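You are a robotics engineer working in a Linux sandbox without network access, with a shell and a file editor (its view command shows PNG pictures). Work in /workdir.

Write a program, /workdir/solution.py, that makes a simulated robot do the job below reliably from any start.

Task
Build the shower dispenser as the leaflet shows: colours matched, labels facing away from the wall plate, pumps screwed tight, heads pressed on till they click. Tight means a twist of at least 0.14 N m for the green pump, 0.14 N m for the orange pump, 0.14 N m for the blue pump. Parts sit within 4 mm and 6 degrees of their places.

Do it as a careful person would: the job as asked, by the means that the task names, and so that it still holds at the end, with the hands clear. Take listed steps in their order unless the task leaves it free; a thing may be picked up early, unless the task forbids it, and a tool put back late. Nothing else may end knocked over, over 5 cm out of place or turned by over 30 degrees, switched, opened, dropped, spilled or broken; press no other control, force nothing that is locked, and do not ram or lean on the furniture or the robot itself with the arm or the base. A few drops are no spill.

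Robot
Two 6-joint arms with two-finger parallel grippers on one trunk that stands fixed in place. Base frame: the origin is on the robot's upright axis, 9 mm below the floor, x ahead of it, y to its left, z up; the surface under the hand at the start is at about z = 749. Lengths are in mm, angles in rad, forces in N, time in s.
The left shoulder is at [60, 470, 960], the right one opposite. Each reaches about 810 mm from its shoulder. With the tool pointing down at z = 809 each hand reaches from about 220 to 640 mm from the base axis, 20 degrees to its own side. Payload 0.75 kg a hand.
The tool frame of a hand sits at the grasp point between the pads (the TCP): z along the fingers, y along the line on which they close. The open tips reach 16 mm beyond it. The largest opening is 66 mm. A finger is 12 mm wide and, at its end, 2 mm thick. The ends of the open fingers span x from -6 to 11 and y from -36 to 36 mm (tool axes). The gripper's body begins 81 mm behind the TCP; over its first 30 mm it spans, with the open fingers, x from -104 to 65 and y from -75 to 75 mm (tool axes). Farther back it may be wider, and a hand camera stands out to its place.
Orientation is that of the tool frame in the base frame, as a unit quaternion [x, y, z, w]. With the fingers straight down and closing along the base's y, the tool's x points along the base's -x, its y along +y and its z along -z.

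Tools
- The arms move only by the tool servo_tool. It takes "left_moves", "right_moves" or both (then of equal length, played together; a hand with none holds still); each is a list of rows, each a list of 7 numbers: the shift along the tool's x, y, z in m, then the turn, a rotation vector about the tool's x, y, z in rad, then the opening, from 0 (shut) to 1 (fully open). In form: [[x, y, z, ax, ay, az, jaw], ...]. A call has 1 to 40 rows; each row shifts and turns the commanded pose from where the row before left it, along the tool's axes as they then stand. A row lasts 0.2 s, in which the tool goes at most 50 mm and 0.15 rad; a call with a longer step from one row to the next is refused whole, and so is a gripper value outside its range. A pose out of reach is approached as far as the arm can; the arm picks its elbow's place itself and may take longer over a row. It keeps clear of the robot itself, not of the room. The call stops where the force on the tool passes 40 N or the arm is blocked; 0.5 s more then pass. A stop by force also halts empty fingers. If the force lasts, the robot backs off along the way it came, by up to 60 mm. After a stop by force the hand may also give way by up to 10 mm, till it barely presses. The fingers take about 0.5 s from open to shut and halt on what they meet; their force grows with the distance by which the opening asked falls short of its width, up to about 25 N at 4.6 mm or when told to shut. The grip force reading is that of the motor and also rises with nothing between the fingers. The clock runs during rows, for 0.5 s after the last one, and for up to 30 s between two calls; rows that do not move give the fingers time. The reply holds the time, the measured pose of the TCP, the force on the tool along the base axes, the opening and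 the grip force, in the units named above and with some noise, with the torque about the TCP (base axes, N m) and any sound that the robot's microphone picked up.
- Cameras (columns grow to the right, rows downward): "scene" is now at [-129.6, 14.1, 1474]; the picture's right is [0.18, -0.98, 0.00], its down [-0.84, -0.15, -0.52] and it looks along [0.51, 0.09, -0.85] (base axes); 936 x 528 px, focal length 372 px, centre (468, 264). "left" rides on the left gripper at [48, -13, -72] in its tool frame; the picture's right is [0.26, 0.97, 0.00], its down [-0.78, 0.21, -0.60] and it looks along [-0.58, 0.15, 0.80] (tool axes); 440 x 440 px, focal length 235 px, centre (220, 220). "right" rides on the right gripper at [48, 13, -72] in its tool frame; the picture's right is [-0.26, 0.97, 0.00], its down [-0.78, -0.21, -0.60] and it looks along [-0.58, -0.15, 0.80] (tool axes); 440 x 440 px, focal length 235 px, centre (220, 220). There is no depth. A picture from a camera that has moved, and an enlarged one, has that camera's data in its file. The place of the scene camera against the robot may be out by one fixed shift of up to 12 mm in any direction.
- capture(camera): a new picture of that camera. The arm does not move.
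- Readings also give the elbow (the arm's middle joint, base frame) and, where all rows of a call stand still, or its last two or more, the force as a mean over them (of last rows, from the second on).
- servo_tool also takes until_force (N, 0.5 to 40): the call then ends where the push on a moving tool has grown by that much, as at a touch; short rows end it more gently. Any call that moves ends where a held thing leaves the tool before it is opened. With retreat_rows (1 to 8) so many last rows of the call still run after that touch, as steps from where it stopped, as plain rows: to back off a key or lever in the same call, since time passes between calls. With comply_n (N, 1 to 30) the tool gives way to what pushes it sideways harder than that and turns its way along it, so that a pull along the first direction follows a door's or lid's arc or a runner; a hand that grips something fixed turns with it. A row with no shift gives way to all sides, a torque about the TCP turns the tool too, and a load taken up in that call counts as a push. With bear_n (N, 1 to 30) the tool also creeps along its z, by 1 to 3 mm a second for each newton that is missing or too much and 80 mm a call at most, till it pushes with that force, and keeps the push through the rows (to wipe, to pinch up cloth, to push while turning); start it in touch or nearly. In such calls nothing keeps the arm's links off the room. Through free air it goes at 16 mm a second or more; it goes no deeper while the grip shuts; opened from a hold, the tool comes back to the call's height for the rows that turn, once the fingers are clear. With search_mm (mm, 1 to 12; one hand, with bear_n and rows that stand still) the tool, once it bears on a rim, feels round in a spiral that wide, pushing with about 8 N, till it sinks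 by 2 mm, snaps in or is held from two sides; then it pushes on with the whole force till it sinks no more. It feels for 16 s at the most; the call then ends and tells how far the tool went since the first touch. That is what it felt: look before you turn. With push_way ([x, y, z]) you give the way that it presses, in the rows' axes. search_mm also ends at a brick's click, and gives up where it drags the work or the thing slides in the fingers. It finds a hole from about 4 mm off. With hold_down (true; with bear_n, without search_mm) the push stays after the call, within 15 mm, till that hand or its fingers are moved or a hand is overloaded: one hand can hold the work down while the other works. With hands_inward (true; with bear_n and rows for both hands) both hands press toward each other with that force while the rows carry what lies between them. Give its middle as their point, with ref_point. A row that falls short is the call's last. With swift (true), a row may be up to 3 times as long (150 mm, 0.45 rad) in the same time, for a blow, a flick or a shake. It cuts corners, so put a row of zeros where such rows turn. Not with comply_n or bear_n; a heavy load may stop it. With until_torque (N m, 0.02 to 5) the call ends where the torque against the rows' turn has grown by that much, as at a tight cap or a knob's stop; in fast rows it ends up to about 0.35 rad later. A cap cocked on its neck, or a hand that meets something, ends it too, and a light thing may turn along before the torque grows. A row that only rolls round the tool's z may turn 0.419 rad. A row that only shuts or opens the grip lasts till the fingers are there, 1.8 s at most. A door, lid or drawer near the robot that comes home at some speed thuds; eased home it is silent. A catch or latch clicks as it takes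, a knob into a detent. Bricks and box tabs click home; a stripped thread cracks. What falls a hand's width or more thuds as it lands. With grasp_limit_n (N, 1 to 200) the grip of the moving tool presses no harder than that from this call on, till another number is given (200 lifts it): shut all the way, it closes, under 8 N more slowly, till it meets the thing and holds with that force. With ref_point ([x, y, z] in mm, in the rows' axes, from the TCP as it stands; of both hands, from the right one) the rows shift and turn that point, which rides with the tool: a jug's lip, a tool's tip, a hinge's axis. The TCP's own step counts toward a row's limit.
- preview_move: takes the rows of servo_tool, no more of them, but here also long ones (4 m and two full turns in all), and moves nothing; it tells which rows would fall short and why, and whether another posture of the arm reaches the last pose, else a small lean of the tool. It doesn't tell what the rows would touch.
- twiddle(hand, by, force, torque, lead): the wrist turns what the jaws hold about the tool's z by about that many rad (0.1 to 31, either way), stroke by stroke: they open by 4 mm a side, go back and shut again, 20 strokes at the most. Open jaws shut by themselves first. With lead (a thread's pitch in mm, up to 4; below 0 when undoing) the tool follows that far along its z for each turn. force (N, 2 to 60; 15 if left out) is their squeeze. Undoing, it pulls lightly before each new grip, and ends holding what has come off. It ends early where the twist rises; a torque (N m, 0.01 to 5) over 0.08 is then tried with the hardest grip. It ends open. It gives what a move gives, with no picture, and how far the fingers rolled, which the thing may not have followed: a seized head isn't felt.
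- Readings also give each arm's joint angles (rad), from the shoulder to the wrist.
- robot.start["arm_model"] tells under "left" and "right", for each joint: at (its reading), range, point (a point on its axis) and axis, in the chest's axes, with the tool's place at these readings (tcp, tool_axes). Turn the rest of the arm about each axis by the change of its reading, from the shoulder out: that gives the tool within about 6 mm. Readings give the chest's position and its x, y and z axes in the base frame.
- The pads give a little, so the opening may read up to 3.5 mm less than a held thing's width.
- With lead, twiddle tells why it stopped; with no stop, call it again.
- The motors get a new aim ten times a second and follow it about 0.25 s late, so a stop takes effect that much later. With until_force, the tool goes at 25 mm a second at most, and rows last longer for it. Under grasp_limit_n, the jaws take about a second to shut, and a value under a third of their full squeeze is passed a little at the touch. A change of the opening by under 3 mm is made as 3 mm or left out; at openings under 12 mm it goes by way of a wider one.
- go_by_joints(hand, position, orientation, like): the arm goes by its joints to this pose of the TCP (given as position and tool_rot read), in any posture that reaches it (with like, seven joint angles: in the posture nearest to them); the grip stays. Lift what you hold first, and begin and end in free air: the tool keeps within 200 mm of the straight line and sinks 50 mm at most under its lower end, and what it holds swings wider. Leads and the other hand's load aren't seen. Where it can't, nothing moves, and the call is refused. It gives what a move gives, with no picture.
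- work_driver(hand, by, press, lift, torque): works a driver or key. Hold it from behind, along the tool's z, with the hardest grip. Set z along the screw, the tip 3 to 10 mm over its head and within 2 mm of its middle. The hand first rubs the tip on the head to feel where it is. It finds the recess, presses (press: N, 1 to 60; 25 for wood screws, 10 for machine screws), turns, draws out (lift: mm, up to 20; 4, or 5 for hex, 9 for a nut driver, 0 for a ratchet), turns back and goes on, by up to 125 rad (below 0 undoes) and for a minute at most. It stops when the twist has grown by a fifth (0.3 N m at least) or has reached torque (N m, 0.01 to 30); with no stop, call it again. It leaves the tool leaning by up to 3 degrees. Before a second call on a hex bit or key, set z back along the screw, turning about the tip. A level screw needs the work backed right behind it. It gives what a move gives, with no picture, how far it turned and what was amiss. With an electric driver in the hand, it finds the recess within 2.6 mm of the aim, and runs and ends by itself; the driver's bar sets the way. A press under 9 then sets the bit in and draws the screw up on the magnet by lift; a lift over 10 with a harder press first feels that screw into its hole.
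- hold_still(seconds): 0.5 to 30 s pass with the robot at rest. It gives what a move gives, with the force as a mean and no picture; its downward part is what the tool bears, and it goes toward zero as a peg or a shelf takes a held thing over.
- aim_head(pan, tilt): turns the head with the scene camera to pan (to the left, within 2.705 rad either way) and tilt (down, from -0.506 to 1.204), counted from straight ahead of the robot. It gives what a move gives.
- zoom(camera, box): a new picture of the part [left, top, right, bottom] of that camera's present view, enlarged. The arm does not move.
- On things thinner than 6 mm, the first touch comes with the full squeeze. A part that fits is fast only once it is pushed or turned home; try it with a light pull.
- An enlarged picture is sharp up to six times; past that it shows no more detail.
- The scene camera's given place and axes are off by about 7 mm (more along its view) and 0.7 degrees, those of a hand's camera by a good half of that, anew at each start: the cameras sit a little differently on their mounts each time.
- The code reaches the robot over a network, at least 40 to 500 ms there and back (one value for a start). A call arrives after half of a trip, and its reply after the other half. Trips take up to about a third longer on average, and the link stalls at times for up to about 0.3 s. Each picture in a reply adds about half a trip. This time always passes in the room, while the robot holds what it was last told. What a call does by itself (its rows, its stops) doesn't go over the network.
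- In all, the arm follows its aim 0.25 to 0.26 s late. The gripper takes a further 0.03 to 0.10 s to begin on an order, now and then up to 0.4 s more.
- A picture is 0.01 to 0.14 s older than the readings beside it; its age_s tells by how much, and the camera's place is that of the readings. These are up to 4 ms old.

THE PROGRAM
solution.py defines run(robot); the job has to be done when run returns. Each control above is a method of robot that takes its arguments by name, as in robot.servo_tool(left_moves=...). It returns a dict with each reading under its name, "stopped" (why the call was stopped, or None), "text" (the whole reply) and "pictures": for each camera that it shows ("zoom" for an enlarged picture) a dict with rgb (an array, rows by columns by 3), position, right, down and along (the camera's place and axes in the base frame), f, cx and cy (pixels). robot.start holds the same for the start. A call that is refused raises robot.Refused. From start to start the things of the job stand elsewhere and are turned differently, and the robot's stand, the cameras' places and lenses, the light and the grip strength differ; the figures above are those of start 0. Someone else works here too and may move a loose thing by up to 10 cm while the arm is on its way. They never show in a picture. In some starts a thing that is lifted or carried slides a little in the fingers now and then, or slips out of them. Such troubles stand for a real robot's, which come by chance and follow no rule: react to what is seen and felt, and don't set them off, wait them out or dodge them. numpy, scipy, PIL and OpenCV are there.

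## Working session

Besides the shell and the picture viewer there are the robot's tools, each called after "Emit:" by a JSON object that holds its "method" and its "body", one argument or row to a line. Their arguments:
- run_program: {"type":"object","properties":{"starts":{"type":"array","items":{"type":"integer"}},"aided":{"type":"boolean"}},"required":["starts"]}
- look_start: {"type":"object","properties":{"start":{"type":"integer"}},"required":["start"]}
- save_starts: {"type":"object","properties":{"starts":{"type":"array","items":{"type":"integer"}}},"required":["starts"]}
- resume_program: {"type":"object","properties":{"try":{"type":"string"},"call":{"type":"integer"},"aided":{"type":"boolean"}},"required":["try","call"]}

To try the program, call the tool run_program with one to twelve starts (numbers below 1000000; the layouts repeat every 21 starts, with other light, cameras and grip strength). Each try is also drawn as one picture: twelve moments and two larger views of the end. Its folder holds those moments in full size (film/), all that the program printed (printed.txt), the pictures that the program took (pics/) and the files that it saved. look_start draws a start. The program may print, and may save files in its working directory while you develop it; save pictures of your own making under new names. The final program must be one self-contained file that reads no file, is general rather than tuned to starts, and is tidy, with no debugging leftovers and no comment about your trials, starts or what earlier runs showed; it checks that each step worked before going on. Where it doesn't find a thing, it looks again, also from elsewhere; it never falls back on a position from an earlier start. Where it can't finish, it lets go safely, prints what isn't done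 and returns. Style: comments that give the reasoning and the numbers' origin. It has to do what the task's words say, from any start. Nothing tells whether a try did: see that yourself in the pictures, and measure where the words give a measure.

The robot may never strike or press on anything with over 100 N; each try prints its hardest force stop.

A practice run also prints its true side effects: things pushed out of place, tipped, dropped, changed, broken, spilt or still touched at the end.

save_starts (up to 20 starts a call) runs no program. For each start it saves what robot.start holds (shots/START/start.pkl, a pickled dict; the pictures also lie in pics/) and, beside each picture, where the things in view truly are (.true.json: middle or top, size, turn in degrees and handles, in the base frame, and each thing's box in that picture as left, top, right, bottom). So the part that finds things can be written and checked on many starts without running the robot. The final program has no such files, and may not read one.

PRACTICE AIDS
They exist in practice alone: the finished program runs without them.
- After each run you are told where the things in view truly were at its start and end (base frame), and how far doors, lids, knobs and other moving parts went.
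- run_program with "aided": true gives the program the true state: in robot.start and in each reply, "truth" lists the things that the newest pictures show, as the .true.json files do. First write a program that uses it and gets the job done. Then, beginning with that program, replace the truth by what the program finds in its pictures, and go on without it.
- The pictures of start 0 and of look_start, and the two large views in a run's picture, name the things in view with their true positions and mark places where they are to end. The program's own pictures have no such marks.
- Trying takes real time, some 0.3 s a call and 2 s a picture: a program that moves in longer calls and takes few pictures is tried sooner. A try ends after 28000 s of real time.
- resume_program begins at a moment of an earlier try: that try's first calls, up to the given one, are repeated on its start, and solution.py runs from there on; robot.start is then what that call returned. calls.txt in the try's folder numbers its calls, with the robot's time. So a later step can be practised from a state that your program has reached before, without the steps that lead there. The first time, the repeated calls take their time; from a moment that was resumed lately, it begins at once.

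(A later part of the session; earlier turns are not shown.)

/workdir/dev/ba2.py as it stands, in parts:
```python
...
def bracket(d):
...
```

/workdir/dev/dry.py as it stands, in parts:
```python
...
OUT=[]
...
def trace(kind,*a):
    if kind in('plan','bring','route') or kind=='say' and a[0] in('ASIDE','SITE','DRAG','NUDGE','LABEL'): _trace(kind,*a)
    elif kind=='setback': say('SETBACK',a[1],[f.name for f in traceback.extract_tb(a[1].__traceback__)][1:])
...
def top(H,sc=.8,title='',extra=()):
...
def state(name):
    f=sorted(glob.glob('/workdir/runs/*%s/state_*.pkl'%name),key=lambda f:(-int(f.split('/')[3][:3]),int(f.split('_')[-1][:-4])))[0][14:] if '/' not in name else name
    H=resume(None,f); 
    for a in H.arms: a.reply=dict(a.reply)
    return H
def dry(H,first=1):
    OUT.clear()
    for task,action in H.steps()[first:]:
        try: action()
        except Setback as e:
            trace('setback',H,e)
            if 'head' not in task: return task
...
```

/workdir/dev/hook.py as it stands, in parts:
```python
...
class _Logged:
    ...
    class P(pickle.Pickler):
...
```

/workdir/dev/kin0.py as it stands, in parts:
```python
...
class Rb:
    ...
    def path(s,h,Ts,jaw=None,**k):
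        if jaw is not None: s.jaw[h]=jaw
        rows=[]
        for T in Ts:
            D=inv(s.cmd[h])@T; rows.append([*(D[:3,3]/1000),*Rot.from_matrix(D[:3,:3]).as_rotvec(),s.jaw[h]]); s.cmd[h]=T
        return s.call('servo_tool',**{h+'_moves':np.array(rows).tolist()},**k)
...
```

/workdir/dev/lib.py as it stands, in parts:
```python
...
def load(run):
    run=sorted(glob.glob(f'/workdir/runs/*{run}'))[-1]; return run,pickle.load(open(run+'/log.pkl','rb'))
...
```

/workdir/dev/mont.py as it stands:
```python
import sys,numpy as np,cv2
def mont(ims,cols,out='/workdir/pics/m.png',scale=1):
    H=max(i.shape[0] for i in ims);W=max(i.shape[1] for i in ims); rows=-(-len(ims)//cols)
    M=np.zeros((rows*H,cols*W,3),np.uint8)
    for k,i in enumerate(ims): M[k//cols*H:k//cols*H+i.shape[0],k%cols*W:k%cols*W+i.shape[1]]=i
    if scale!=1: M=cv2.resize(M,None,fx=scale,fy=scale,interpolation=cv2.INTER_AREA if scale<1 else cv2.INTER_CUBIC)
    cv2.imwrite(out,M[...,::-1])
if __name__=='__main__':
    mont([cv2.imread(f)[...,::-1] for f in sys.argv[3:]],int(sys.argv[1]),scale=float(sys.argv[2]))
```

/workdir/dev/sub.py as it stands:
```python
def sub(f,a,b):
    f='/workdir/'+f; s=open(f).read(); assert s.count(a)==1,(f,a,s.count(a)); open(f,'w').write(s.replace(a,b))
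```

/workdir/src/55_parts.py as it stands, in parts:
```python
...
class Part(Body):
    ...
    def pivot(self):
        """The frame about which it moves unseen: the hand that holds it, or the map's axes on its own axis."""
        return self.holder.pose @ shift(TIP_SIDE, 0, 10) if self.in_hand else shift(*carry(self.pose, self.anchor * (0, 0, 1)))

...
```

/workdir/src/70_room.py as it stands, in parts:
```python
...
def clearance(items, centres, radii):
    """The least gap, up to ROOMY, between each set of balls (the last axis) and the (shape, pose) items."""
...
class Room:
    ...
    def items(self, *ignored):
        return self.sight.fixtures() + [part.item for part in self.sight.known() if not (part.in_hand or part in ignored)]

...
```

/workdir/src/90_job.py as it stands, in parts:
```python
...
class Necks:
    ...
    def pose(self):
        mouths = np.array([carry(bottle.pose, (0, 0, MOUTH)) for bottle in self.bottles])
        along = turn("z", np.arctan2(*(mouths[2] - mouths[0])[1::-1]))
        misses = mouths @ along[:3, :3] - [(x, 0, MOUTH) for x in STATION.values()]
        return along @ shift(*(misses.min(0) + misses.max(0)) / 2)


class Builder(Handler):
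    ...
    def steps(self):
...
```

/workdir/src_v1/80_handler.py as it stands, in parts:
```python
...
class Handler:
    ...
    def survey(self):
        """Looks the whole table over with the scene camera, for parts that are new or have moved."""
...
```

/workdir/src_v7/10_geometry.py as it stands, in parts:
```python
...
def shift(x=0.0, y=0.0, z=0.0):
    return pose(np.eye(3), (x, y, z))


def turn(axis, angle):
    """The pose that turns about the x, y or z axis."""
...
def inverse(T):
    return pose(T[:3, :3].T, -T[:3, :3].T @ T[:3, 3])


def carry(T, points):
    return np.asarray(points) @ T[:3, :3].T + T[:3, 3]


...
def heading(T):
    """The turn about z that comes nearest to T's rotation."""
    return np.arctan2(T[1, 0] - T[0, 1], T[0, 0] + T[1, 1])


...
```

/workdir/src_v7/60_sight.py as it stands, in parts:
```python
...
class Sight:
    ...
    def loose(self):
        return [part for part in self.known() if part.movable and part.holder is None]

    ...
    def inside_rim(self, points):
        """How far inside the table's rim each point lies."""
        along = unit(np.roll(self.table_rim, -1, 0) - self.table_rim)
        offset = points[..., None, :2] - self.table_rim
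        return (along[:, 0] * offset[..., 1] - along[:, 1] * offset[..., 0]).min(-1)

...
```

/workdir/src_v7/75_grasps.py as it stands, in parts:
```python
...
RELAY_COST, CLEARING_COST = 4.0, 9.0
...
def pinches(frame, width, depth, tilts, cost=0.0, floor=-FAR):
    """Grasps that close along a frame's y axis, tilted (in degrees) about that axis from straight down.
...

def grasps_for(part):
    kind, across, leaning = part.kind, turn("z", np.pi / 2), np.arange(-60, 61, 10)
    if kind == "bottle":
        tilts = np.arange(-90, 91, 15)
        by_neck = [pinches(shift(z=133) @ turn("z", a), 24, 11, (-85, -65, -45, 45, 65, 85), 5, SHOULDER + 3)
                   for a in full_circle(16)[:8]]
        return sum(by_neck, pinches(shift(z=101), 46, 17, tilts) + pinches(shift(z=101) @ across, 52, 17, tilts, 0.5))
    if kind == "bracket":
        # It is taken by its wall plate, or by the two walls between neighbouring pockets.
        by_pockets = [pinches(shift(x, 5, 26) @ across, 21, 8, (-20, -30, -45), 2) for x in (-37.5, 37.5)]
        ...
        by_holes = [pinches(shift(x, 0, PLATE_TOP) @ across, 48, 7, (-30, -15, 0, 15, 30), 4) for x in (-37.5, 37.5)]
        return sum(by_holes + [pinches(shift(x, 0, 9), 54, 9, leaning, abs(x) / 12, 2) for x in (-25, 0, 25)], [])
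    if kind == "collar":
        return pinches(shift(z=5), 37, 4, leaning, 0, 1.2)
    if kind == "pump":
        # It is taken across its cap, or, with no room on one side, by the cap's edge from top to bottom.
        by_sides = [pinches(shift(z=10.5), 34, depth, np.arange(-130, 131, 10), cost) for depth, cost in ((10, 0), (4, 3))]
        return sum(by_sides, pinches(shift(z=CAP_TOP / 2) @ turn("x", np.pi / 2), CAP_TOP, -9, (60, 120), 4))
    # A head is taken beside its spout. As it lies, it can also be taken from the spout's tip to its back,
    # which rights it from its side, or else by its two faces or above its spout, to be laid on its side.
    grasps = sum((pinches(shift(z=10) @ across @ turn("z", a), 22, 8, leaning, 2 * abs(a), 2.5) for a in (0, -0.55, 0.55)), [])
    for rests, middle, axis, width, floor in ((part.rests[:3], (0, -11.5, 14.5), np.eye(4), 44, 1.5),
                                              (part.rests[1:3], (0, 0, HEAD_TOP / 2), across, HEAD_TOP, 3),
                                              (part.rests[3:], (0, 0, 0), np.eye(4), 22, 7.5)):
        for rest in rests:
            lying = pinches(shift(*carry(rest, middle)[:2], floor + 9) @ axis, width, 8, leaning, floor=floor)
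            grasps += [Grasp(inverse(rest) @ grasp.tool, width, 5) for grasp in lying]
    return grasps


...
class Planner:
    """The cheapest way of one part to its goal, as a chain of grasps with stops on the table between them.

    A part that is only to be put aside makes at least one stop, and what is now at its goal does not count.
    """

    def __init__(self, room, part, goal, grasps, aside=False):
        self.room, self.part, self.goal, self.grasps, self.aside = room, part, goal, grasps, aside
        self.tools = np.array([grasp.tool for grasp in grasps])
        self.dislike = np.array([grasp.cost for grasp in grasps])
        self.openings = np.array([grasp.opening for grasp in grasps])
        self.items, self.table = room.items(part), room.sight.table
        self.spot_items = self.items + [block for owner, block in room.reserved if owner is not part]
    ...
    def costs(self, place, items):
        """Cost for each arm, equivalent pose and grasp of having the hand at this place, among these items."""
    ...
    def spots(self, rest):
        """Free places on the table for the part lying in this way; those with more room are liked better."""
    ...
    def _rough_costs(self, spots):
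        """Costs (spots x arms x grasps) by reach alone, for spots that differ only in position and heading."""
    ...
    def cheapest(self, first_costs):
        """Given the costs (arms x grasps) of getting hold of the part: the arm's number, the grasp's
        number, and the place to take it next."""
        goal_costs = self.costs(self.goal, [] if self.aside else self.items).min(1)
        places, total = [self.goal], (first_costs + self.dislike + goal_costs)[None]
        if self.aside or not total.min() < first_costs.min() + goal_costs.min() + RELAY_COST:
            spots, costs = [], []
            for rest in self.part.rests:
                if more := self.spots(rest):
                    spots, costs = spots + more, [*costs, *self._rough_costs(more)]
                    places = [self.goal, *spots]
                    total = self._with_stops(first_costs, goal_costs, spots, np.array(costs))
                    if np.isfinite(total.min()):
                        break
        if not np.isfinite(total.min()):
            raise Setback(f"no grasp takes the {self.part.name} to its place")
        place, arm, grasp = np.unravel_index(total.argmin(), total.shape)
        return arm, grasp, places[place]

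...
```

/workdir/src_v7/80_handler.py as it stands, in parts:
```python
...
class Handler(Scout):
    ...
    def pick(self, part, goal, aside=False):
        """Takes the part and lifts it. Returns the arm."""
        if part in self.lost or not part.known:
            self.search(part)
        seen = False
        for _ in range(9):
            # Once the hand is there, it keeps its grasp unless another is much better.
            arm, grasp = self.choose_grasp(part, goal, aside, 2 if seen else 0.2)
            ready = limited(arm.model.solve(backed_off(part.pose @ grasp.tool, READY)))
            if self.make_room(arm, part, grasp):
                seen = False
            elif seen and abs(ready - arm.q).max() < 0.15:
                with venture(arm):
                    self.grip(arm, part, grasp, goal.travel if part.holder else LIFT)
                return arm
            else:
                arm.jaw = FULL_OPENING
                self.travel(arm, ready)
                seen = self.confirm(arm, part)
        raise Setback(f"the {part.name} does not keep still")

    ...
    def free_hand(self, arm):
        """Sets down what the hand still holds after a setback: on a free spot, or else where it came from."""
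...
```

```bash
cd /workdir/dev; ls ../shots | tr '\n' ' '; ls ../runs/056_start60 ../runs/056_start66 | grep state | tr '\n' ' '; cat > /tmp/a.py <<'E'
import sys
sys.path.insert(0,'/workdir/dev')
from dry import *
ims=[top(state(n),.6,n) for n in ('056_start60','056_start66')]
cv2.imwrite('/workdir/pics/m.png',np.hstack(ims)[...,::-1])
E
python3 /tmp/a.py; for s in 60 66; do grep -v "     mv" ../runs/056_start$s/trace.txt | grep -B6 -m2 SETBACK | cut -c1-220; done
```

```text
0 1 10 11 12 13 14 15 16 17 18 19 2 3 4 5 6 7 8 9 state_033.pkl state_036.pkl state_047.pkl state_057.pkl state_067.pkl state_077.pkl state_087.pkl state_097.pkl state_107.pkl state_117.pkl state_124.pkl state_033.pkl state_038.pkl state_077.pkl state_112.pkl state_142.pkl state_171.pkl state_175.pkl state_185.pkl state_195.pkl state_205.pkl state_215.pkl state_225.pkl state_235.pkl state_245.pkl state_255.pkl state_262.pkl  33    92 STAGE find the parts cpu 23
 33    92 STAGE get at the parts cpu 24
 33    92   SITE 8.257000643317609 [440. 280.] -15.00000000000005
 33    92  plan bracket left w 21 at [441.7 -14.9 768.1] tilt 30 q [ 1.   1.   1.1 -0.5  0.8  1.1] cost 3.4
 33    92   ASIDE orange pump
 35   102   look l br:0.75 pl:0.60 opu:0.78 bpu:0.69 ghe:0.69 ohe:0.69
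 36   102 SETBACK no grasp takes the orange pump to its place ['place_bracket', 'bring', 'pick', 'make_room', 'put_aside', 'pick', 'choose_grasp', 'cheapest']
 36   102 STAGE setback cpu 28
 44   115   look s +opu:0.79 gbo:0.83 obo:0.78 bbo:0.84 br:0.78 pl:0.83 gpu:0.83 opu:0.75 bpu:0.82 gco:0.86 oco:0.87 bco:0.83 ghe:0.86 ohe:0.85 bhe:0.84
 44   115   SITE 8.361914838384259 [440. 320.] 150.0
 44   115  plan bracket left w 21 at [441.3 -13.6 767.5] tilt 30 q [ 1.   1.   1.1 -0.5  0.8  1.1] cost 3.2
 44   115   ASIDE orange pump
 46   130   look r gbo:0.83 bbo:0.84 br:0.68 opu:0.81 bpu:0.85 gco:0.81 oco:0.73
 47   130 SETBACK no grasp takes the orange pump to its place ['place_bracket', 'bring', 'pick', 'make_room', 'put_aside', 'pick', 'choose_grasp', 'cheapest']
171   324   look l obo:0.78 bbo:0.33 bbo:0.34 br:0.23 br:0.23 bco:0.46 LOST ['br']
171   324   LABEL 20 20
171   324 STAGE put the blue bottle in cpu 43
171   324  plan plate left w 54 at [420.5 -64.7 755.2] tilt 30 q [0.9 1.1 0.8 0.5 0.9 2. ] cost 2.5
171   324   ASIDE blue pump
174   336   look r pl:0.68 opu:0.51 bpu:0.81!14 ghe:0.87 bhe:0.79
175   336 SETBACK no grasp takes the blue pump to its place ['fit_plate', 'fit', 'bring', 'pick', 'make_room', 'put_aside', 'pick', 'choose_grasp', 'cheapest']
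175   336 STAGE setback cpu 45
182   340   look s +bpu:0.77 gbo:0.86 obo:0.85 bbo:0.85 br:0.66 pl:0.82 gpu:0.80 opu:0.78 bpu:0.86 gco:0.85 oco:0.85 bco:0.79 ghe:0.85 ohe:0.87 bhe:0.85
182   340  plan plate left w 54 at [421.  -64.6 755.1] tilt 30 q [0.9 1.1 0.8 0.5 0.9 2. ] cost 2.3
182   340   ASIDE blue pump
184   351   look r pl:0.72 opu:0.55 bpu:0.82 ghe:0.87 bhe:0.80
185   351 SETBACK no grasp takes the blue pump to its place ['fit_plate', 'fit', 'bring', 'pick', 'make_room', 'put_aside', 'pick', 'choose_grasp', 'cheapest']
```

View /workdir/pics/m.png

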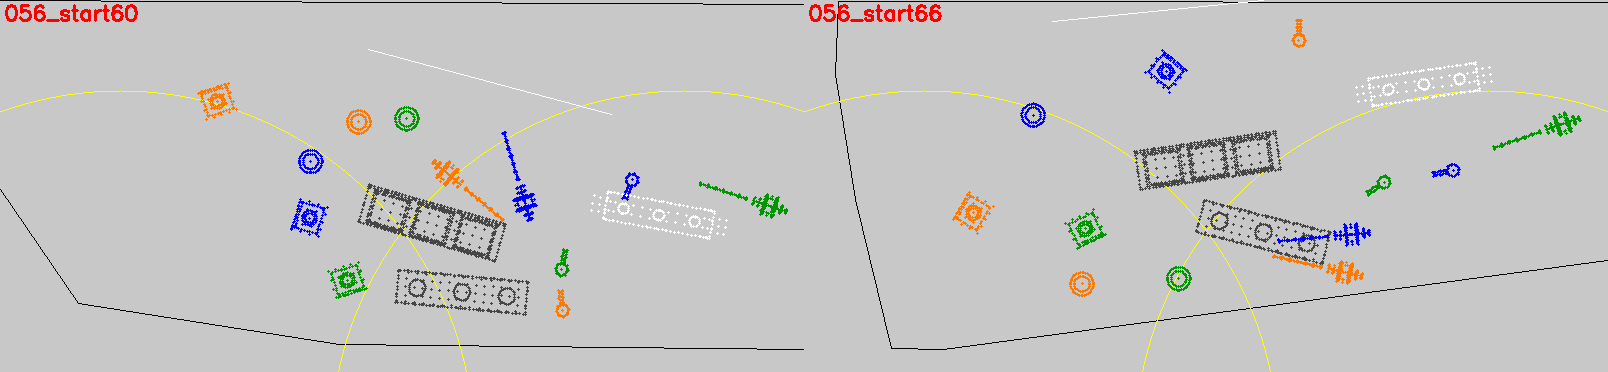

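```bash
cd /workdir/dev; cat > /tmp/a.py <<'E'
import sys
sys.path.insert(0,'/workdir/dev')
from dry import *
import dry as D
_c=Planner.cheapest
def cheapest(s,first):
    try: return _c(s,first)
    except Setback:
        g=s.costs(s.goal, [] if s.aside else s.items).min(1)
        print(s.part.name,'aside',s.aside,'first',first.min(1),'goal',g.min(1), 'spots',len(s.spots(s.part.rests[0])))
        sp=s.spots(s.part.rests[0]); rc=s._rough_costs(sp)
        for a in (0,1):
            print(' arm',a,'first',np.flatnonzero(np.isfinite(first[a])).tolist(),'\n  goal',np.flatnonzero(np.isfinite(g[a])).tolist(),'\n  spots',np.flatnonzero(np.isfinite(rc[:,a].min(0))).tolist())
        print('both',np.isfinite(rc.min(2)).all(1).sum())
        raise
Planner.cheapest=cheapest
for n,k in (('056_start60/state_036.pkl',2),('056_start66/state_175.pkl',6)):
    H=state(n); print(dry(H,k))
E
python3 /tmp/a.py;  grep -v "     mv" ../runs/056_start63/trace.txt | grep -A40 "STAGE press the green" | egrep "plan|bring|SETB|gripped|in hand" | cut -c1-220
```

```text
orange pump aside True first [inf 1.1] goal [0.1 inf] spots 222
 arm 0 first [] 
  goal [0, 1, 2, 3, 6, 8, 10, 11, 12, 13, 14, 15, 16, 17, 18, 19, 20, 21, 22, 23, 24, 25, 26, 27, 28, 29, 30, 31, 32, 33, 34, 35, 36, 37, 38, 39, 40, 41, 42, 43, 44, 45, 46, 47, 48, 49, 50, 51, 53, 55, 60, 62, 64, 65, 66, 67, 68, 69, 70, 71, 72, 73, 74, 75, 76, 77, 78, 79, 80, 81, 82, 83, 84, 85, 86, 87, 88, 89, 90, 91, 92, 93, 94, 95, 96, 97, 98, 99, 100, 101, 102, 103, 104, 105, 107, 109] 
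  spots [0, 1, 2, 3, 4, 5, 6, 7, 8, 9, 10, 11, 12, 13, 14, 15, 16, 17, 18, 19, 20, 21, 22, 23, 25, 36, 38, 39, 40, 41, 42, 43, 44, 45, 46, 47, 48, 49, 50, 51, 52, 53, 54, 55, 56, 57, 58, 59, 60, 61, 62, 63, 64, 65, 66, 67, 68, 69, 70, 71, 72, 73, 74, 75, 76, 77, 79, 90, 92, 93, 94, 95, 96, 97, 98, 99, 100, 101, 102, 103, 104, 105, 106, 107, 108, 109, 110, 111]
 arm 1 first [0, 1, 2, 3, 8, 10, 11, 12, 13, 48, 49, 50, 51, 53, 60, 61, 62, 63, 64, 65, 66, 67, 102, 103, 104, 105, 106, 107, 108, 109] 
  goal [] 
  spots [0, 1, 2, 3, 4, 5, 6, 7, 8, 9, 10, 11, 12, 13, 14, 15, 16, 17, 18, 19, 20, 21, 22, 23, 25, 36, 38, 39, 40, 41, 42, 43, 44, 45, 46, 47, 48, 49, 50, 51, 52, 53, 54, 55, 56, 57, 58, 59, 60, 61, 62, 63, 64, 65, 66, 67, 68, 69, 70, 71, 72, 73, 74, 75, 76, 77, 79, 90, 92, 93, 94, 95, 96, 97, 98, 99, 100, 101, 102, 103, 104, 105, 106, 107, 108, 109, 110, 111]
both 1
stand the bracket within reach
blue pump aside True first [inf 0.3] goal [0.2 inf] spots 256
 arm 0 first [] 
  goal [0, 1, 2, 3, 6, 8, 10, 11, 12, 13, 14, 15, 16, 17, 18, 19, 20, 21, 22, 23, 24, 25, 26, 27, 28, 29, 30, 31, 32, 33, 34, 35, 36, 37, 38, 39, 40, 41, 42, 43, 44, 45, 46, 47, 48, 49, 50, 51, 53, 55, 60, 62, 64, 65, 66, 67, 68, 69, 70, 71, 72, 73, 74, 75, 76, 77, 78, 79, 80, 81, 82, 83, 84, 85, 86, 87, 88, 89, 90, 91, 92, 93, 94, 95, 96, 97, 98, 99, 100, 101, 102, 103, 104, 105, 107, 109] 
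  spots [0, 1, 2, 3, 4, 5, 6, 7, 8, 9, 10, 11, 12, 13, 14, 15, 16, 17, 18, 19, 20, 21, 22, 23, 25, 36, 38, 39, 40, 41, 42, 43, 44, 45, 46, 47, 48, 49, 50, 51, 52, 53, 54, 55, 56, 57, 58, 59, 60, 61, 62, 63, 64, 65, 66, 67, 68, 69, 70, 71, 72, 73, 74, 75, 76, 77, 79, 90, 92, 93, 94, 95, 96, 97, 98, 99, 100, 101, 102, 103, 104, 105, 106, 107, 108, 109, 110, 111]
 arm 1 first [0, 1, 2, 3, 4, 5, 6, 7, 8, 9, 10, 11, 12, 13, 14, 15, 16, 17, 18, 19, 20, 21, 23, 38, 40, 41, 42, 43, 44, 45, 46, 47, 48, 49, 50, 51, 52, 53, 54, 55, 56, 57, 58, 59, 60, 61, 62, 63, 64, 65, 66, 67, 68, 69, 70, 71, 72, 73, 74, 75, 77, 92, 94, 95, 96, 97, 98, 99, 100, 101, 102, 103, 104, 105, 106, 107, 108, 109, 110, 111] 
  goal [] 
  spots [0, 1, 2, 3, 4, 5, 6, 7, 8, 9, 10, 11, 12, 13, 14, 15, 16, 17, 18, 19, 20, 21, 22, 23, 25, 36, 38, 39, 40, 41, 42, 43, 44, 45, 46, 47, 48, 49, 50, 51, 52, 53, 54, 55, 56, 57, 58, 59, 60, 61, 62, 63, 64, 65, 66, 67, 68, 69, 70, 71, 72, 73, 74, 75, 76, 77, 79, 90, 92, 93, 94, 95, 96, 97, 98, 99, 100, 101, 102, 103, 104, 105, 106, 107, 108, 109, 110, 111]
both 14
put the neck plate on
646  1213  plan orange head right w 22 at [ 365.  -293.5  751. ] tilt 40 q [ 0.7  0.8  1.6 -0.3  1.4 -0.4] cost 1.0
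649  1223  plan orange head right w 22 at [ 365.2 -293.5  751. ] tilt 40 q [ 0.7  0.8  1.6 -0.3  1.4 -0.4] cost 0.7
655  1231  gripped orange head 20.5 of 22 force 24.2
657  1232   look r ohe:0.96 in hand [-0.4 -2.   0.  -8.2 -0.1  9.9]
657  1232  bring orange head relay [ 350.  -385.   733.9] 90
659  1237   look r ohe:0.92 in hand [-0.3 -2.  -0.1 -8.2 -0.5  9.8]
665  1245  plan orange head right w 22 at [ 357.7 -379.6  750.9] tilt 40 q [ 0.4  0.8  1.7 -0.1  1.4 -0.2] cost 0.6
667  1247  plan orange head right w 22 at [ 357.5 -379.3  750.9] tilt 40 q [ 0.4  0.8  1.7 -0.1  1.4 -0.2] cost 0.6
673  1255  gripped orange head 20.5 of 22 force 23.9
675  1256   look r ohe:0.91 in hand [ 0.2 -1.8  0.9 -8.1 -6.2  9.5]
675  1256  bring orange head relay [ 350.  -385.   733.9] 90
677  1259   look r ohe:0.90 in hand [ 0.1 -1.8  1.1 -8.1 -7.1  9.2]
683  1268  plan orange head right w 22 at [ 356.6 -380.4  750.9] tilt 40 q [ 0.4  0.8  1.7 -0.1  1.4 -0.2] cost 0.6
685  1269  plan orange head right w 22 at [ 357.  -380.1  750.9] tilt 40 q [ 0.4  0.8  1.7 -0.1  1.4 -0.2] cost 0.6
691  1277  gripped orange head 20.5 of 22 force 24.2
693  1278   look r ohe:0.94 in hand [-0.6 -2.   0.7 -8.8 -0.3 10.1]
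693  1278  bring orange head relay [ 350.  -385.   733.8] 90
695  1281   look r ohe:0.91 in hand [-0.6 -2.1  0.7 -8.8 -0.5 10. ]
702  1291  plan orange head right w 22 at [ 357.3 -381.1  750.8] tilt 40 q [ 0.4  0.8  1.7 -0.1  1.4 -0.2] cost 0.6
704  1293  plan orange head right w 22 at [ 357.4 -380.6  750.8] tilt 40 q [ 0.4  0.8  1.7 -0.1  1.4 -0.2] cost 0.6
710  1301  gripped orange head 20.5 of 22 force 23.8
712  1302   look r ohe:0.95 in hand [-0.1 -1.9 -0.6 -7.9 -0.3  9.4]
712  1302  bring orange head relay [ 350.  -385.   733.8] 90
714  1305   look r ohe:0.99 in hand [-0.  -1.9 -0.7 -8.  -0.6  9.4]
721  1315  plan orange head right w 22 at [ 356.5 -382.   750.8] tilt 40 q [ 0.4  0.8  1.7 -0.1  1.4 -0.2] cost 0.6
723  1316  plan orange head right w 22 at [ 356.4 -381.7  750.8] tilt 40 q [ 0.4  0.8  1.7 -0.1  1.4 -0.2] cost 0.6
```

```bash
cd /workdir; ls shots/3 shots/3/pics; python3 - <<'E'
import json
d=json.load(open('shots/3/pics/000_scene.true.json'))
for t in (d if isinstance(d,list) else d.get('things',d)): print(str(t)[:260])
E
ls dev
```

```text
shots/3:
pics
start.pkl

shots/3/pics:
000_left.json
000_left.png
000_left.true.json
000_right.json
000_right.png
000_right.true.json
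000_scene.json
000_scene.png
000_scene.true.json
{'name': 'dispenser bracket', 'centre': [416.0, 90.0, 774.0], 'size': [236.0, 64.0, 70.0], 'yaw': -82.0, 'tilt': 0, 'foot_top_z': [739.0, 809.0], 'box': [387, 255, 481, 300]}
{'name': 'shampoo bottle', 'centre': [302.0, 292.0, 811.0], 'size': [52.0, 46.0, 145.0], 'yaw': -64.0, 'tilt': 0, 'foot_top_z': [739.0, 884.0], 'box': [325, 285, 364, 333]}
{'name': 'green collar', 'centre': [220.0, 137.0, 743.0], 'size': [38.0, 36.0, 9.0], 'yaw': 170.0, 'tilt': 0, 'foot_top_z': [739.0, 748.0], 'box': [403, 344, 419, 354]}
{'name': 'conditioner bottle', 'centre': [327.0, 478.0, 811.0], 'size': [52.0, 46.0, 145.0], 'yaw': 151.0, 'tilt': 0, 'foot_top_z': [739.0, 884.0], 'box': [245, 276, 295, 325]}
{'name': 'orange collar', 'centre': [211.0, 297.0, 743.0], 'size': [38.0, 36.0, 9.0], 'yaw': -116.0, 'tilt': 0, 'foot_top_z': [739.0, 748.0], 'box': [334, 348, 350, 354]}
{'name': 'body wash bottle', 'centre': [562.0, 160.0, 811.0], 'size': [52.0, 46.0, 145.0], 'yaw': 51.0, 'tilt': 0, 'foot_top_z': [739.0, 884.0], 'box': [398, 205, 427, 253]}
{'name': 'blue collar', 'centre': [489.0, 379.0, 743.0], 'size': [38.0, 36.0, 9.0], 'yaw': 140.0, 'tilt': 0, 'foot_top_z': [739.0, 748.0], 'box': [328, 257, 343, 269]}
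{'name': 'neck plate', 'centre': [298.0, -2.0, 747.0], 'size': [216.0, 54.0, 16.0], 'yaw': -104.0, 'tilt': 0, 'foot_top_z': [739.0, 755.0], 'box': [425, 303, 516, 342]}
{'name': 'green pump', 'centre': [462.0, -454.0, 751.0], 'size': [34.0, 34.0, 151.0], 'yaw': 178.0, 'tilt': 83, 'foot_top_z': [720.0, 781.0], 'box': [609, 264, 642, 278]}
{'name': 'green pump head', 'centre': [375.0, -193.0, 748.0], 'size': [22.0, 45.0, 18.0], 'yaw': -145.0, 'tilt': 0, 'foot_top_z': [739.0, 757.0], 'box': [537, 288, 552, 300]}
{'name': 'orange pump', 'centre': [242.0, -93.0, 751.0], 'size': [34.0, 34.0, 151.0], 'yaw': 77.0, 'tilt': 82, 'foot_top_z': [724.0, 778.0], 'box': [478, 337, 542, 353]}
{'name': 'orange pump head', 'centre': [627.0, -61.0, 748.0], 'size': [22.0, 45.0, 18.0], 'yaw': 90.0, 'tilt': 0, 'foot_top_z': [739.0, 757.0], 'box': [486, 220, 493, 234]}
{'name': 'blue pump', 'centre': [290.0, -104.0, 759.0], 'size': [34.0, 34.0, 151.0], 'yaw': -151.0, 'tilt': 94, 'foot_top_z': [735.0, 784.0], 'box': [481, 314, 543, 329]}
{'name': 'blue pump head', 'centre': [399.0, -306.0, 748.0], 'size': [22.0, 45.0, 18.0], 'yaw': -169.0, 'tilt': 0, 'foot_top_z': [739.0, 757.0], 'box': [577, 282, 594, 292]}
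ba.pkl
ba.py
ba2.py
bal.py
build.py
cov.py
cov2.py
crop.py
dims.json
drag.py
dry.py
e1.py
e10.py
e11.py
e12.py
e13.py
e2.py
e20.py
e21.py
e22.py
e23.py
e3.py
e4.py
e5.py
e6.py
e7.py
e8.py
e9.py
e_tmp.py
g.sh
hd.py
hook.py
hops.py
kin0.py
lay.py
lib.py
mont.py
r.sh
rad.py
reach.py
refit.py
s.py
show.py
sub.py
t1.py
t10.py
t11.py
t12.py
t13.py
t14.py
t15.py
t16.py
t2.py
t3.py
t4.py
t5.py
t6.py
t7.py
t8.py
t9.py
vis0.py
```

```bash
cd /workdir/dev; cat > /tmp/a.py <<'E'
import sys,json
sys.path.insert(0,'/workdir/dev')
from dry import *
L={}
for d in sorted(glob.glob('/workdir/runs/*')):
    fs=sorted(glob.glob(d+'/state_*.pkl'))
    if not fs or int(d.split('/')[-1][:3])<34 or int(fs[0][-7:-4])>70: continue
    n=int(d.split('start')[1])
    try: H=state(fs[0][14:])
    except Exception as e: print(d,e); continue
    L.setdefault(n%21,{})[n]=(fs[0][14:],H.bracket.pose[:2,3].round().astype(int).tolist(),sum(p.known for p in H.parts.values()))
for l in sorted(L):
    t=json.load(open(f'/workdir/shots/{l}/pics/000_scene.true.json'))
    t=t if isinstance(t,list) else t['things']
    print(l,t[0]['centre'][:2],[(n,v[0][:3],v[1],v[2]) for n,v in L[l].items()])
pickle.dump(L,open('layouts.pkl','wb'))
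E
python3 /tmp/a.py
```

```text
0 [467.0, 45.0] [(0, '034', [467, 48], 15), (42, '052', [467, 50], 15), (63, '056', [510, -5], 15)]
1 [586.0, -101.0] [(1, '035', [586, -102], 15), (22, '049', [316, 125], 15), (43, '052', [591, -103], 15), (64, '056', [585, -98], 15)]
2 [583.0, 32.0] [(2, '045', [589, 32], 15), (44, '052', [588, 26], 15), (65, '056', [587, 32], 15)]
3 [416.0, 90.0] [(3, '035', [415, 89], 15), (45, '052', [419, 90], 15), (66, '056', [533, -3], 15)]
4 [475.0, -60.0] [(4, '038', [477, -51], 15), (25, '047', [475, -56], 15), (46, '055', [477, -66], 15)]
5 [400.0, 127.0] [(5, '038', [396, 121], 15), (26, '047', [402, 121], 15), (47, '055', [460, 85], 15)]
6 [432.0, -138.0] [(6, '038', [428, -134], 15), (27, '047', [386, -86], 15), (48, '052', [433, -139], 15)]
7 [450.0, -45.0] [(7, '038', [449, -46], 15), (28, '047', [459, -43], 15), (49, '055', [503, 9], 15)]
8 [553.0, -83.0] [(8, '042', [547, -78], 15), (50, '055', [551, -84], 15)]
9 [505.0, -20.0] [(9, '034', [508, -16], 15), (51, '056', [554, 84], 15)]
10 [521.0, -9.0] [(10, '038', [528, -6], 15), (31, '047', [523, -13], 15), (52, '055', [523, -8], 15)]
11 [462.0, 2.0] [(11, '038', [463, 5], 15), (32, '051', [464, 3], 15)]
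12 [394.0, -108.0] [(12, '045', [404, -113], 15), (54, '055', [397, -109], 15)]
13 [552.0, -339.0] [(13, '038', [560, -334], 15), (34, '051', [558, -336], 15)]
14 [549.0, -133.0] [(14, '045', [548, -129], 15), (56, '056', [553, -130], 15)]
15 [482.0, 63.0] [(15, '042', [484, 60], 15), (57, '055', [437, 16], 15)]
16 [576.0, -26.0] [(16, '037', [574, -31], 15), (37, '052', [587, -33], 15), (58, '056', [575, -24], 15)]
17 [486.0, -96.0] [(17, '045', [491, -94], 15), (59, '056', [489, -96], 15)]
18 [423.0, -58.0] [(39, '052', [429, -52], 15), (60, '056', [428, -50], 15)]
19 [410.0, -197.0] [(40, '055', [437, -106], 15), (61, '056', [433, -96], 15)]
```

Emit:
{"method": "save_starts", "body": {
  "starts": [1008,1009,1010,1011,1012,1013,1014,1015,1016,1017,1018,1019,1020,1021,1022,1023,1024,1025,1026,1027]
}}

```text
shots/1008: start.pkl, pics/000_scene.true.json, pics/000_right.true.json, pics/000_left.true.json
shots/1009: start.pkl, pics/000_scene.true.json, pics/000_right.true.json, pics/000_left.true.json
shots/1010: start.pkl, pics/000_scene.true.json, pics/000_right.true.json, pics/000_left.true.json
shots/1011: start.pkl, pics/000_scene.true.json, pics/000_right.true.json, pics/000_left.true.json
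shots/1012: start.pkl, pics/000_scene.true.json, pics/000_right.true.json, pics/000_left.true.json
shots/1013: start.pkl, pics/000_scene.true.json, pics/000_right.true.json, pics/000_left.true.json
shots/1014: start.pkl, pics/000_scene.true.json, pics/000_right.true.json, pics/000_left.true.json
shots/1015: start.pkl, pics/000_scene.true.json, pics/000_right.true.json, pics/000_left.true.json
shots/1016: start.pkl, pics/000_scene.true.json, pics/000_right.true.json, pics/000_left.true.json
shots/1017: start.pkl, pics/000_scene.true.json, pics/000_right.true.json, pics/000_left.true.json
shots/1018: start.pkl, pics/000_scene.true.json, pics/000_right.true.json, pics/000_left.true.json
shots/1019: start.pkl, pics/000_scene.true.json, pics/000_right.true.json, pics/000_left.true.json
shots/1020: start.pkl, pics/000_scene.true.json, pics/000_right.true.json, pics/000_left.true.json
shots/1021: start.pkl, pics/000_scene.true.json, pics/000_right.true.json, pics/000_left.true.json
shots/1022: start.pkl, pics/000_scene.true.json, pics/000_right.true.json, pics/000_left.true.json
shots/1023: start.pkl, pics/000_scene.true.json, pics/000_right.true.json, pics/000_left.true.json
shots/1024: start.pkl, pics/000_scene.true.json, pics/000_right.true.json, pics/000_left.true.json
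shots/1025: start.pkl, pics/000_scene.true.json, pics/000_right.true.json, pics/000_left.true.json
shots/1026: start.pkl, pics/000_scene.true.json, pics/000_right.true.json, pics/000_left.true.json
shots/1027: start.pkl, pics/000_scene.true.json, pics/000_right.true.json, pics/000_left.true.json
```

```bash
cd /workdir; python3 - <<'E'
import json
def g(n):
    t=json.load(open(f'/workdir/shots/{n}/pics/000_scene.true.json')); t=t if isinstance(t,list) else t['things']; return t[0]
for l in range(20):
    a,b=g(l),g(1008+l); print(l,[round(y-x) for x,y in zip(a['centre'],b['centre'])],b['yaw']-a['yaw'],end=' | ')
E
```

```text
0 [48, -52, -18] 0.0 | 1 [0, 0, 6] 0.0 | 2 [0, 0, 1] 0.0 | 3 [0, 0, -3] 0.0 | 4 [0, 0, -7] 0.0 | 5 [0, 0, 3] 0.0 | 6 [0, 0, -4] 0.0 | 7 [0, 0, -1] 0.0 | 8 [78, -118, 5] 0.0 | 9 [46, 102, -6] 0.0 | 10 [49, 51, 5] 0.0 | 11 [0, 0, -2] 0.0 | 12 [0, 0, -11] 0.0 | 13 [0, 0, 4] 0.0 | 14 [0, 0, 7] 0.0 | 15 [-48, -51, -14] 0.0 | 16 [0, -1, -10] 0.0 | 17 [-23, -97, 6] 0.0 | 18 [0, 0, -1] 0.0 | 19 [22, 98, 8] 0.0 | 
```

Emit:
{"method": "save_starts", "body": {
  "starts": [1029,1030,1031,1032,1033,1034,1035,1036,1037,1038,1039,1040,1041,1042,1043,1044,1045,1046,1047,1048]
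}}

```text
shots/1029: start.pkl, pics/000_scene.true.json, pics/000_right.true.json, pics/000_left.true.json
shots/1030: start.pkl, pics/000_scene.true.json, pics/000_right.true.json, pics/000_left.true.json
shots/1031: start.pkl, pics/000_scene.true.json, pics/000_right.true.json, pics/000_left.true.json
shots/1032: start.pkl, pics/000_scene.true.json, pics/000_right.true.json, pics/000_left.true.json
shots/1033: start.pkl, pics/000_scene.true.json, pics/000_right.true.json, pics/000_left.true.json
shots/1034: start.pkl, pics/000_scene.true.json, pics/000_right.true.json, pics/000_left.true.json
shots/1035: start.pkl, pics/000_scene.true.json, pics/000_right.true.json, pics/000_left.true.json
shots/1036: start.pkl, pics/000_scene.true.json, pics/000_right.true.json, pics/000_left.true.json
shots/1037: start.pkl, pics/000_scene.true.json, pics/000_right.true.json, pics/000_left.true.json
shots/1038: start.pkl, pics/000_scene.true.json, pics/000_right.true.json, pics/000_left.true.json
shots/1039: start.pkl, pics/000_scene.true.json, pics/000_right.true.json, pics/000_left.true.json
shots/1040: start.pkl, pics/000_scene.true.json, pics/000_right.true.json, pics/000_left.true.json
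shots/1041: start.pkl, pics/000_scene.true.json, pics/000_right.true.json, pics/000_left.true.json
shots/1042: start.pkl, pics/000_scene.true.json, pics/000_right.true.json, pics/000_left.true.json
shots/1043: start.pkl, pics/000_scene.true.json, pics/000_right.true.json, pics/000_left.true.json
shots/1044: start.pkl, pics/000_scene.true.json, pics/000_right.true.json, pics/000_left.true.json
shots/1045: start.pkl, pics/000_scene.true.json, pics/000_right.true.json, pics/000_left.true.json
shots/1046: start.pkl, pics/000_scene.true.json, pics/000_right.true.json, pics/000_left.true.json
shots/1047: start.pkl, pics/000_scene.true.json, pics/000_right.true.json, pics/000_left.true.json
shots/1048: start.pkl, pics/000_scene.true.json, pics/000_right.true.json, pics/000_left.true.json
```

Emit:
{"method": "save_starts", "body": {
  "starts": [1050,1051,1052,1053,1054,1055,1056,1057,1058,1059,1060,1061,1062,1063,1064,1065,1066,1067,1068,1069]
}}

```text
shots/1050: start.pkl, pics/000_scene.true.json, pics/000_right.true.json, pics/000_left.true.json
shots/1051: start.pkl, pics/000_scene.true.json, pics/000_right.true.json, pics/000_left.true.json
shots/1052: start.pkl, pics/000_scene.true.json, pics/000_right.true.json, pics/000_left.true.json
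shots/1053: start.pkl, pics/000_scene.true.json, pics/000_right.true.json, pics/000_left.true.json
shots/1054: start.pkl, pics/000_scene.true.json, pics/000_right.true.json, pics/000_left.true.json
shots/1055: start.pkl, pics/000_scene.true.json, pics/000_right.true.json, pics/000_left.true.json
shots/1056: start.pkl, pics/000_scene.true.json, pics/000_right.true.json, pics/000_left.true.json
shots/1057: start.pkl, pics/000_scene.true.json, pics/000_right.true.json, pics/000_left.true.json
shots/1058: start.pkl, pics/000_scene.true.json, pics/000_right.true.json, pics/000_left.true.json
shots/1059: start.pkl, pics/000_scene.true.json, pics/000_right.true.json, pics/000_left.true.json
shots/1060: start.pkl, pics/000_scene.true.json, pics/000_right.true.json, pics/000_left.true.json
shots/1061: start.pkl, pics/000_scene.true.json, pics/000_right.true.json, pics/000_left.true.json
shots/1062: start.pkl, pics/000_scene.true.json, pics/000_right.true.json, pics/000_left.true.json
shots/1063: start.pkl, pics/000_scene.true.json, pics/000_right.true.json, pics/000_left.true.json
shots/1064: start.pkl, pics/000_scene.true.json, pics/000_right.true.json, pics/000_left.true.json
shots/1065: start.pkl, pics/000_scene.true.json, pics/000_right.true.json, pics/000_left.true.json
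shots/1066: start.pkl, pics/000_scene.true.json, pics/000_right.true.json, pics/000_left.true.json
shots/1067: start.pkl, pics/000_scene.true.json, pics/000_right.true.json, pics/000_left.true.json
shots/1068: start.pkl, pics/000_scene.true.json, pics/000_right.true.json, pics/000_left.true.json
shots/1069: start.pkl, pics/000_scene.true.json, pics/000_right.true.json, pics/000_left.true.json
```

Emit:
{"method": "save_starts", "body": {
  "starts": [1071,1072,1073,1074,1075,1076,1077,1078,1079,1080,1081,1082,1083,1084,1085,1086,1087,1088,1089,1090]
}}

```text
shots/1071: start.pkl, pics/000_scene.true.json, pics/000_right.true.json, pics/000_left.true.json
shots/1072: start.pkl, pics/000_scene.true.json, pics/000_right.true.json, pics/000_left.true.json
shots/1073: start.pkl, pics/000_scene.true.json, pics/000_right.true.json, pics/000_left.true.json
shots/1074: start.pkl, pics/000_scene.true.json, pics/000_right.true.json, pics/000_left.true.json
shots/1075: start.pkl, pics/000_scene.true.json, pics/000_right.true.json, pics/000_left.true.json
shots/1076: start.pkl, pics/000_scene.true.json, pics/000_right.true.json, pics/000_left.true.json
shots/1077: start.pkl, pics/000_scene.true.json, pics/000_right.true.json, pics/000_left.true.json
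shots/1078: start.pkl, pics/000_scene.true.json, pics/000_right.true.json, pics/000_left.true.json
shots/1079: start.pkl, pics/000_scene.true.json, pics/000_right.true.json, pics/000_left.true.json
shots/1080: start.pkl, pics/000_scene.true.json, pics/000_right.true.json, pics/000_left.true.json
shots/1081: start.pkl, pics/000_scene.true.json, pics/000_right.true.json, pics/000_left.true.json
shots/1082: start.pkl, pics/000_scene.true.json, pics/000_right.true.json, pics/000_left.true.json
shots/1083: start.pkl, pics/000_scene.true.json, pics/000_right.true.json, pics/000_left.true.json
shots/1084: start.pkl, pics/000_scene.true.json, pics/000_right.true.json, pics/000_left.true.json
shots/1085: start.pkl, pics/000_scene.true.json, pics/000_right.true.json, pics/000_left.true.json
shots/1086: start.pkl, pics/000_scene.true.json, pics/000_right.true.json, pics/000_left.true.json
shots/1087: start.pkl, pics/000_scene.true.json, pics/000_right.true.json, pics/000_left.true.json
shots/1088: start.pkl, pics/000_scene.true.json, pics/000_right.true.json, pics/000_left.true.json
shots/1089: start.pkl, pics/000_scene.true.json, pics/000_right.true.json, pics/000_left.true.json
shots/1090: start.pkl, pics/000_scene.true.json, pics/000_right.true.json, pics/000_left.true.json
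```

```bash
cd /workdir; python3 - <<'E'
import json
def g(n):
    t=json.load(open(f'/workdir/shots/{n}/pics/000_scene.true.json')); t=t if isinstance(t,list) else t['things']; return t[0]
for l in range(20):
    a=g(l); print(l,*[[round(y-x) for x,y in zip(a['centre'][:2],g(k+l)['centre'])] for k in (1008,1029,1050,1071)])
E
du -sh shots runs; df -h /workdir | tail -1
```

```text
0 [48, -52] [0, 0] [0, 0] [0, 0]
1 [0, 0] [0, 0] [0, 0] [0, 0]
2 [0, 0] [0, 0] [0, 0] [0, 0]
3 [0, 0] [0, 0] [114, -84] [114, -84]
4 [0, 0] [0, 0] [0, 0] [0, 0]
5 [0, 0] [0, 0] [0, 0] [0, 0]
6 [0, 0] [0, 0] [-51, 49] [-51, 49]
7 [0, 0] [0, 0] [50, 50] [0, 0]
8 [78, -118] [0, 0] [78, -118] [0, 0]
9 [46, 102] [0, 0] [0, 0] [0, 0]
10 [49, 51] [49, 51] [0, 0] [0, 0]
11 [0, 0] [0, 1] [0, 1] [47, 53]
12 [0, 0] [0, 0] [0, 0] [0, 0]
13 [0, 0] [0, 0] [0, 0] [0, 0]
14 [0, 0] [-17, 99] [0, 0] [-17, 99]
15 [-48, -51] [0, 0] [0, 0] [-48, -51]
16 [0, -1] [0, -1] [0, -1] [0, -1]
17 [-23, -97] [0, 0] [0, 0] [0, 0]
18 [0, 0] [0, 0] [0, 0] [0, 0]
19 [22, 98] [22, 98] [22, 98] [22, 98]
373M	shots
8.4G	runs
/dev/vda        252G   11G   71G  13% /
```

```bash
cd /workdir; python3 - <<'E'
import sys; sys.path.insert(0,'dev')
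from sub import sub
sub('src/75_grasps.py','''def grasps_for(part):
''','''@functools.lru_cache(maxsize=None)
def grasps_for(part):
''')
sub('src/75_grasps.py','''    # A head is taken beside its spout. As it lies, it can also be taken from the spout's tip to its back,
    # which rights it from its side, or else by its two faces or above its spout, to be laid on its side.
    grasps = sum((pinches(shift(z=10) @ across @ turn("z", a), 22, 8, leaning, 2 * abs(a), 2.5) for a in (0, -0.55, 0.55)), [])
''','''    # A head is taken beside its spout; the more the fingers lean over that, the less askew they can be.
    grasps = sum((pinches(shift(z=10) @ across @ turn("z", a), 22, 8, leaning[leaning >= 85 * abs(a) - 60], 2 * abs(a), 2.5)
                  for a in (0, -0.23, 0.23, -0.55, 0.55)), [])
    # One that has fallen over is taken from the spout's tip to its back, which rights it from its side,
    # or else by its two faces or above its spout, to be laid on its side.
''')
sub('src/75_grasps.py','''    A part that is only to be put aside makes at least one stop, and what is now at its goal does not count.
''','''    A part that is only to be put aside makes at least one stop. What is now at its goal does not count
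    then, and a way on from the stop is liked but not needed.
''')
sub('src/75_grasps.py','''        goal_costs = self.costs(self.goal, [] if self.aside else self.items).min(1)
''','''        goal_costs = (np.minimum(self.costs(self.goal, []), 2 * CLEARING_COST) if self.aside
                      else self.costs(self.goal, self.items)).min(1)
''')
sub('src/80_handler.py','''            elif seen and abs(ready - arm.q).max() < 0.15:
''','''            elif seen and abs(ready - arm.q).max() < 0.15:
                grasp.cost += 2  # if this grasp does not get the job done, others get their turn
''')
E
cat > dev/many.py <<'E'
"""many.py mode [n]: dry runs over shifted layouts. mode: real | rand SEED0 N"""
import sys,json,os
os.environ['OMP_NUM_THREADS']='1'; os.environ['OPENBLAS_NUM_THREADS']='1'
sys.path.insert(0,'/workdir/dev')
from dry import *
import dry as D
L=pickle.load(open('/workdir/dev/layouts.pkl','rb'))
ALT={0:(48,-52),3:(114,-84),5:(58,-40),6:(-51,49),7:(50,50),8:(78,-118),9:(46,102),10:(49,51),11:(47,53),14:(-17,99),15:(-48,-51),17:(-23,-97),19:(22,98)}
def make(l,off,seed=None):
    n=max(L[l],key=lambda n:(L[l][n][0][:3],n)); H=state(L[l][n][0])
    t=json.load(open(f'/workdir/shots/{l}/pics/000_scene.true.json')); t=t if isinstance(t,list) else t['things']
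    d=np.array(t[0]['centre'][:2])+off-H.bracket.pose[:2,3]
    for p in H.parts.values(): p.local=shift(*d)@p.local
    S=H.sight; S.table_rim=S.table_rim+d; S.leaflet=inverse(S.scene.pose)@shift(*d)@S.scene.pose@S.leaflet
    S.table_rim[:,0]=np.maximum(S.table_rim[:,0],232); S.table_rim[S.table_rim[:,0]>680,0]=800
    S.table_rim=cv2.convexHull(S.table_rim.astype(np.float32))[:,0].astype(float)
    if seed is not None:
        R=np.random.default_rng(seed)
        for p in R.choice(S.loose(),int(os.environ.get('K',4)),replace=False):
            old=p.local
            for _ in range(30):
                a=R.uniform(0,6.3); p.local=shift(*R.uniform(30,100)*np.array([np.cos(a),np.sin(a)]))@p.pivot@turn('z',R.uniform(-.6,.6))@inverse(p.pivot)@old
                sk=carry(p.pose,p.shape.skin)
                if sk[:,2].min()<S.table.pose[2,3]+1.5 and clearance(H.room.items(p),sk,0)>8 and S.inside_rim(sk+(25,0,0)).min()>0 and sk[:,0].mean()<720 and abs(sk[:,1]).mean()<560: break
                p.local=old
    return H
def play(H):
    OUT.clear(); D.grasps_for.cache_clear()
    for task,action in H.steps()[1:]:
        for k in range(4):
            try: action(); break
            except Setback as e:
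                D.trace('setback',H,e)
                for arm in H.arms:
                    if arm.held:
                        try: H.free_hand(arm)
                        except Setback: return task
                try: H.survey()
                except Setback: pass
                H.lost.clear()
        else: return task
def job(a):
    l,off,seed=a; t=time.time()
    try: H=make(*a); r=play(H)
    except Exception: return f'{a} CRASH '+traceback.format_exc()[-400:]
    c=lambda w:sum(w in x for x in OUT)
    sb=collections.Counter(x.split('[')[0][8:].strip() for x in OUT if 'SETBACK' in x)
    return f"{l} {off[0]},{off[1]} {seed} {'FAIL '+r if r else 'ok'} rel {c(' relay ')} asd {c('ASIDE')} ndg {c('NUDGE')} site {H.site.local[:2,3].astype(int).tolist()} {np.degrees(heading(H.site.local)):.0f} {dict(sb) or ''}"
def case(s):
    R=np.random.default_rng(s); l=s%20; return l,(ALT[l] if l in ALT and R.random()<.5 else (0,0)),s
if __name__=='__main__':
    import multiprocessing as mp
    if sys.argv[1]=='real': jobs=[(l,(0,0),None) for l in range(20)]+[(l,o,None) for l,o in ALT.items()]
    elif sys.argv[1]=='rand': jobs=[case(s) for s in range(int(sys.argv[2]),int(sys.argv[3]))]
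    else: jobs=[case(int(s)) for s in sys.argv[1:]]
    with mp.Pool(2) as P:
        for r in P.imap(job,jobs): print(r,flush=True)
E
cd dev; timeout 575 python3 many.py real > /tmp/real.txt; cat /tmp/real.txt | cut -c1-200
```

```text
0 0,0 None ok rel 5 asd 1 ndg 0 site [360, 180] 105 
1 0,0 None ok rel 2 asd 2 ndg 0 site [320, 120] 90 
2 0,0 None ok rel 9 asd 3 ndg 1 site [320, 120] 90 
3 0,0 None ok rel 6 asd 2 ndg 0 site [400, 140] 60 
4 0,0 None ok rel 2 asd 2 ndg 0 site [320, -140] -90 
5 0,0 None ok rel 4 asd 1 ndg 0 site [420, 160] 45 
6 0,0 None ok rel 2 asd 2 ndg 0 site [320, -120] 90 
7 0,0 None ok rel 3 asd 0 ndg 0 site [380, -180] 60 
8 0,0 None ok rel 3 asd 1 ndg 0 site [360, -120] 105 
9 0,0 None ok rel 3 asd 1 ndg 0 site [360, -160] 75 
10 0,0 None ok rel 4 asd 1 ndg 0 site [320, -160] -90 
11 0,0 None ok rel 7 asd 1 ndg 0 site [440, 400] -15 
12 0,0 None ok rel 6 asd 3 ndg 0 site [420, 120] 45 
13 0,0 None ok rel 5 asd 2 ndg 0 site [380, -140] -75 
14 0,0 None ok rel 10 asd 3 ndg 0 site [400, 260] -45 
15 0,0 None ok rel 6 asd 1 ndg 2 site [360, 140] 90 
16 0,0 None ok rel 7 asd 0 ndg 0 site [480, -300] -90 
17 0,0 None ok rel 4 asd 0 ndg 0 site [380, -260] 75 
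18 0,0 None ok rel 8 asd 1 ndg 0 site [440, 300] -30 
19 0,0 None ok rel 3 asd 1 ndg 0 site [420, -120] 135 
0 48,-52 None ok rel 5 asd 2 ndg 0 site [380, 160] -90 
3 114,-84 None FAIL press the orange head on rel 7 asd 2 ndg 0 site [440, 260] 150 {'no grasp takes the orange head to its place': 4}
5 58,-40 None ok rel 3 asd 1 ndg 0 site [380, 180] 105 
6 -51,49 None ok rel 5 asd 0 ndg 0 site [460, 360] -30 
7 50,50 None ok rel 9 asd 0 ndg 2 site [440, 420] 15 
8 78,-118 None ok rel 9 asd 3 ndg 1 site [460, -180] 120 
9 46,102 None ok rel 3 asd 1 ndg 0 site [340, 140] 90 
10 49,51 None ok rel 5 asd 2 ndg 1 site [340, -120] 90 
11 47,53 None ok rel 7 asd 2 ndg 1 site [360, 140] 90 
14 -17,99 None ok rel 8 asd 2 ndg 1 site [380, 340] 105 
15 -48,-51 None ok rel 5 asd 1 ndg 1 site [320, 120] -90 
17 -23,-97 None ok rel 4 asd 1 ndg 0 site [380, -140] -75 
```

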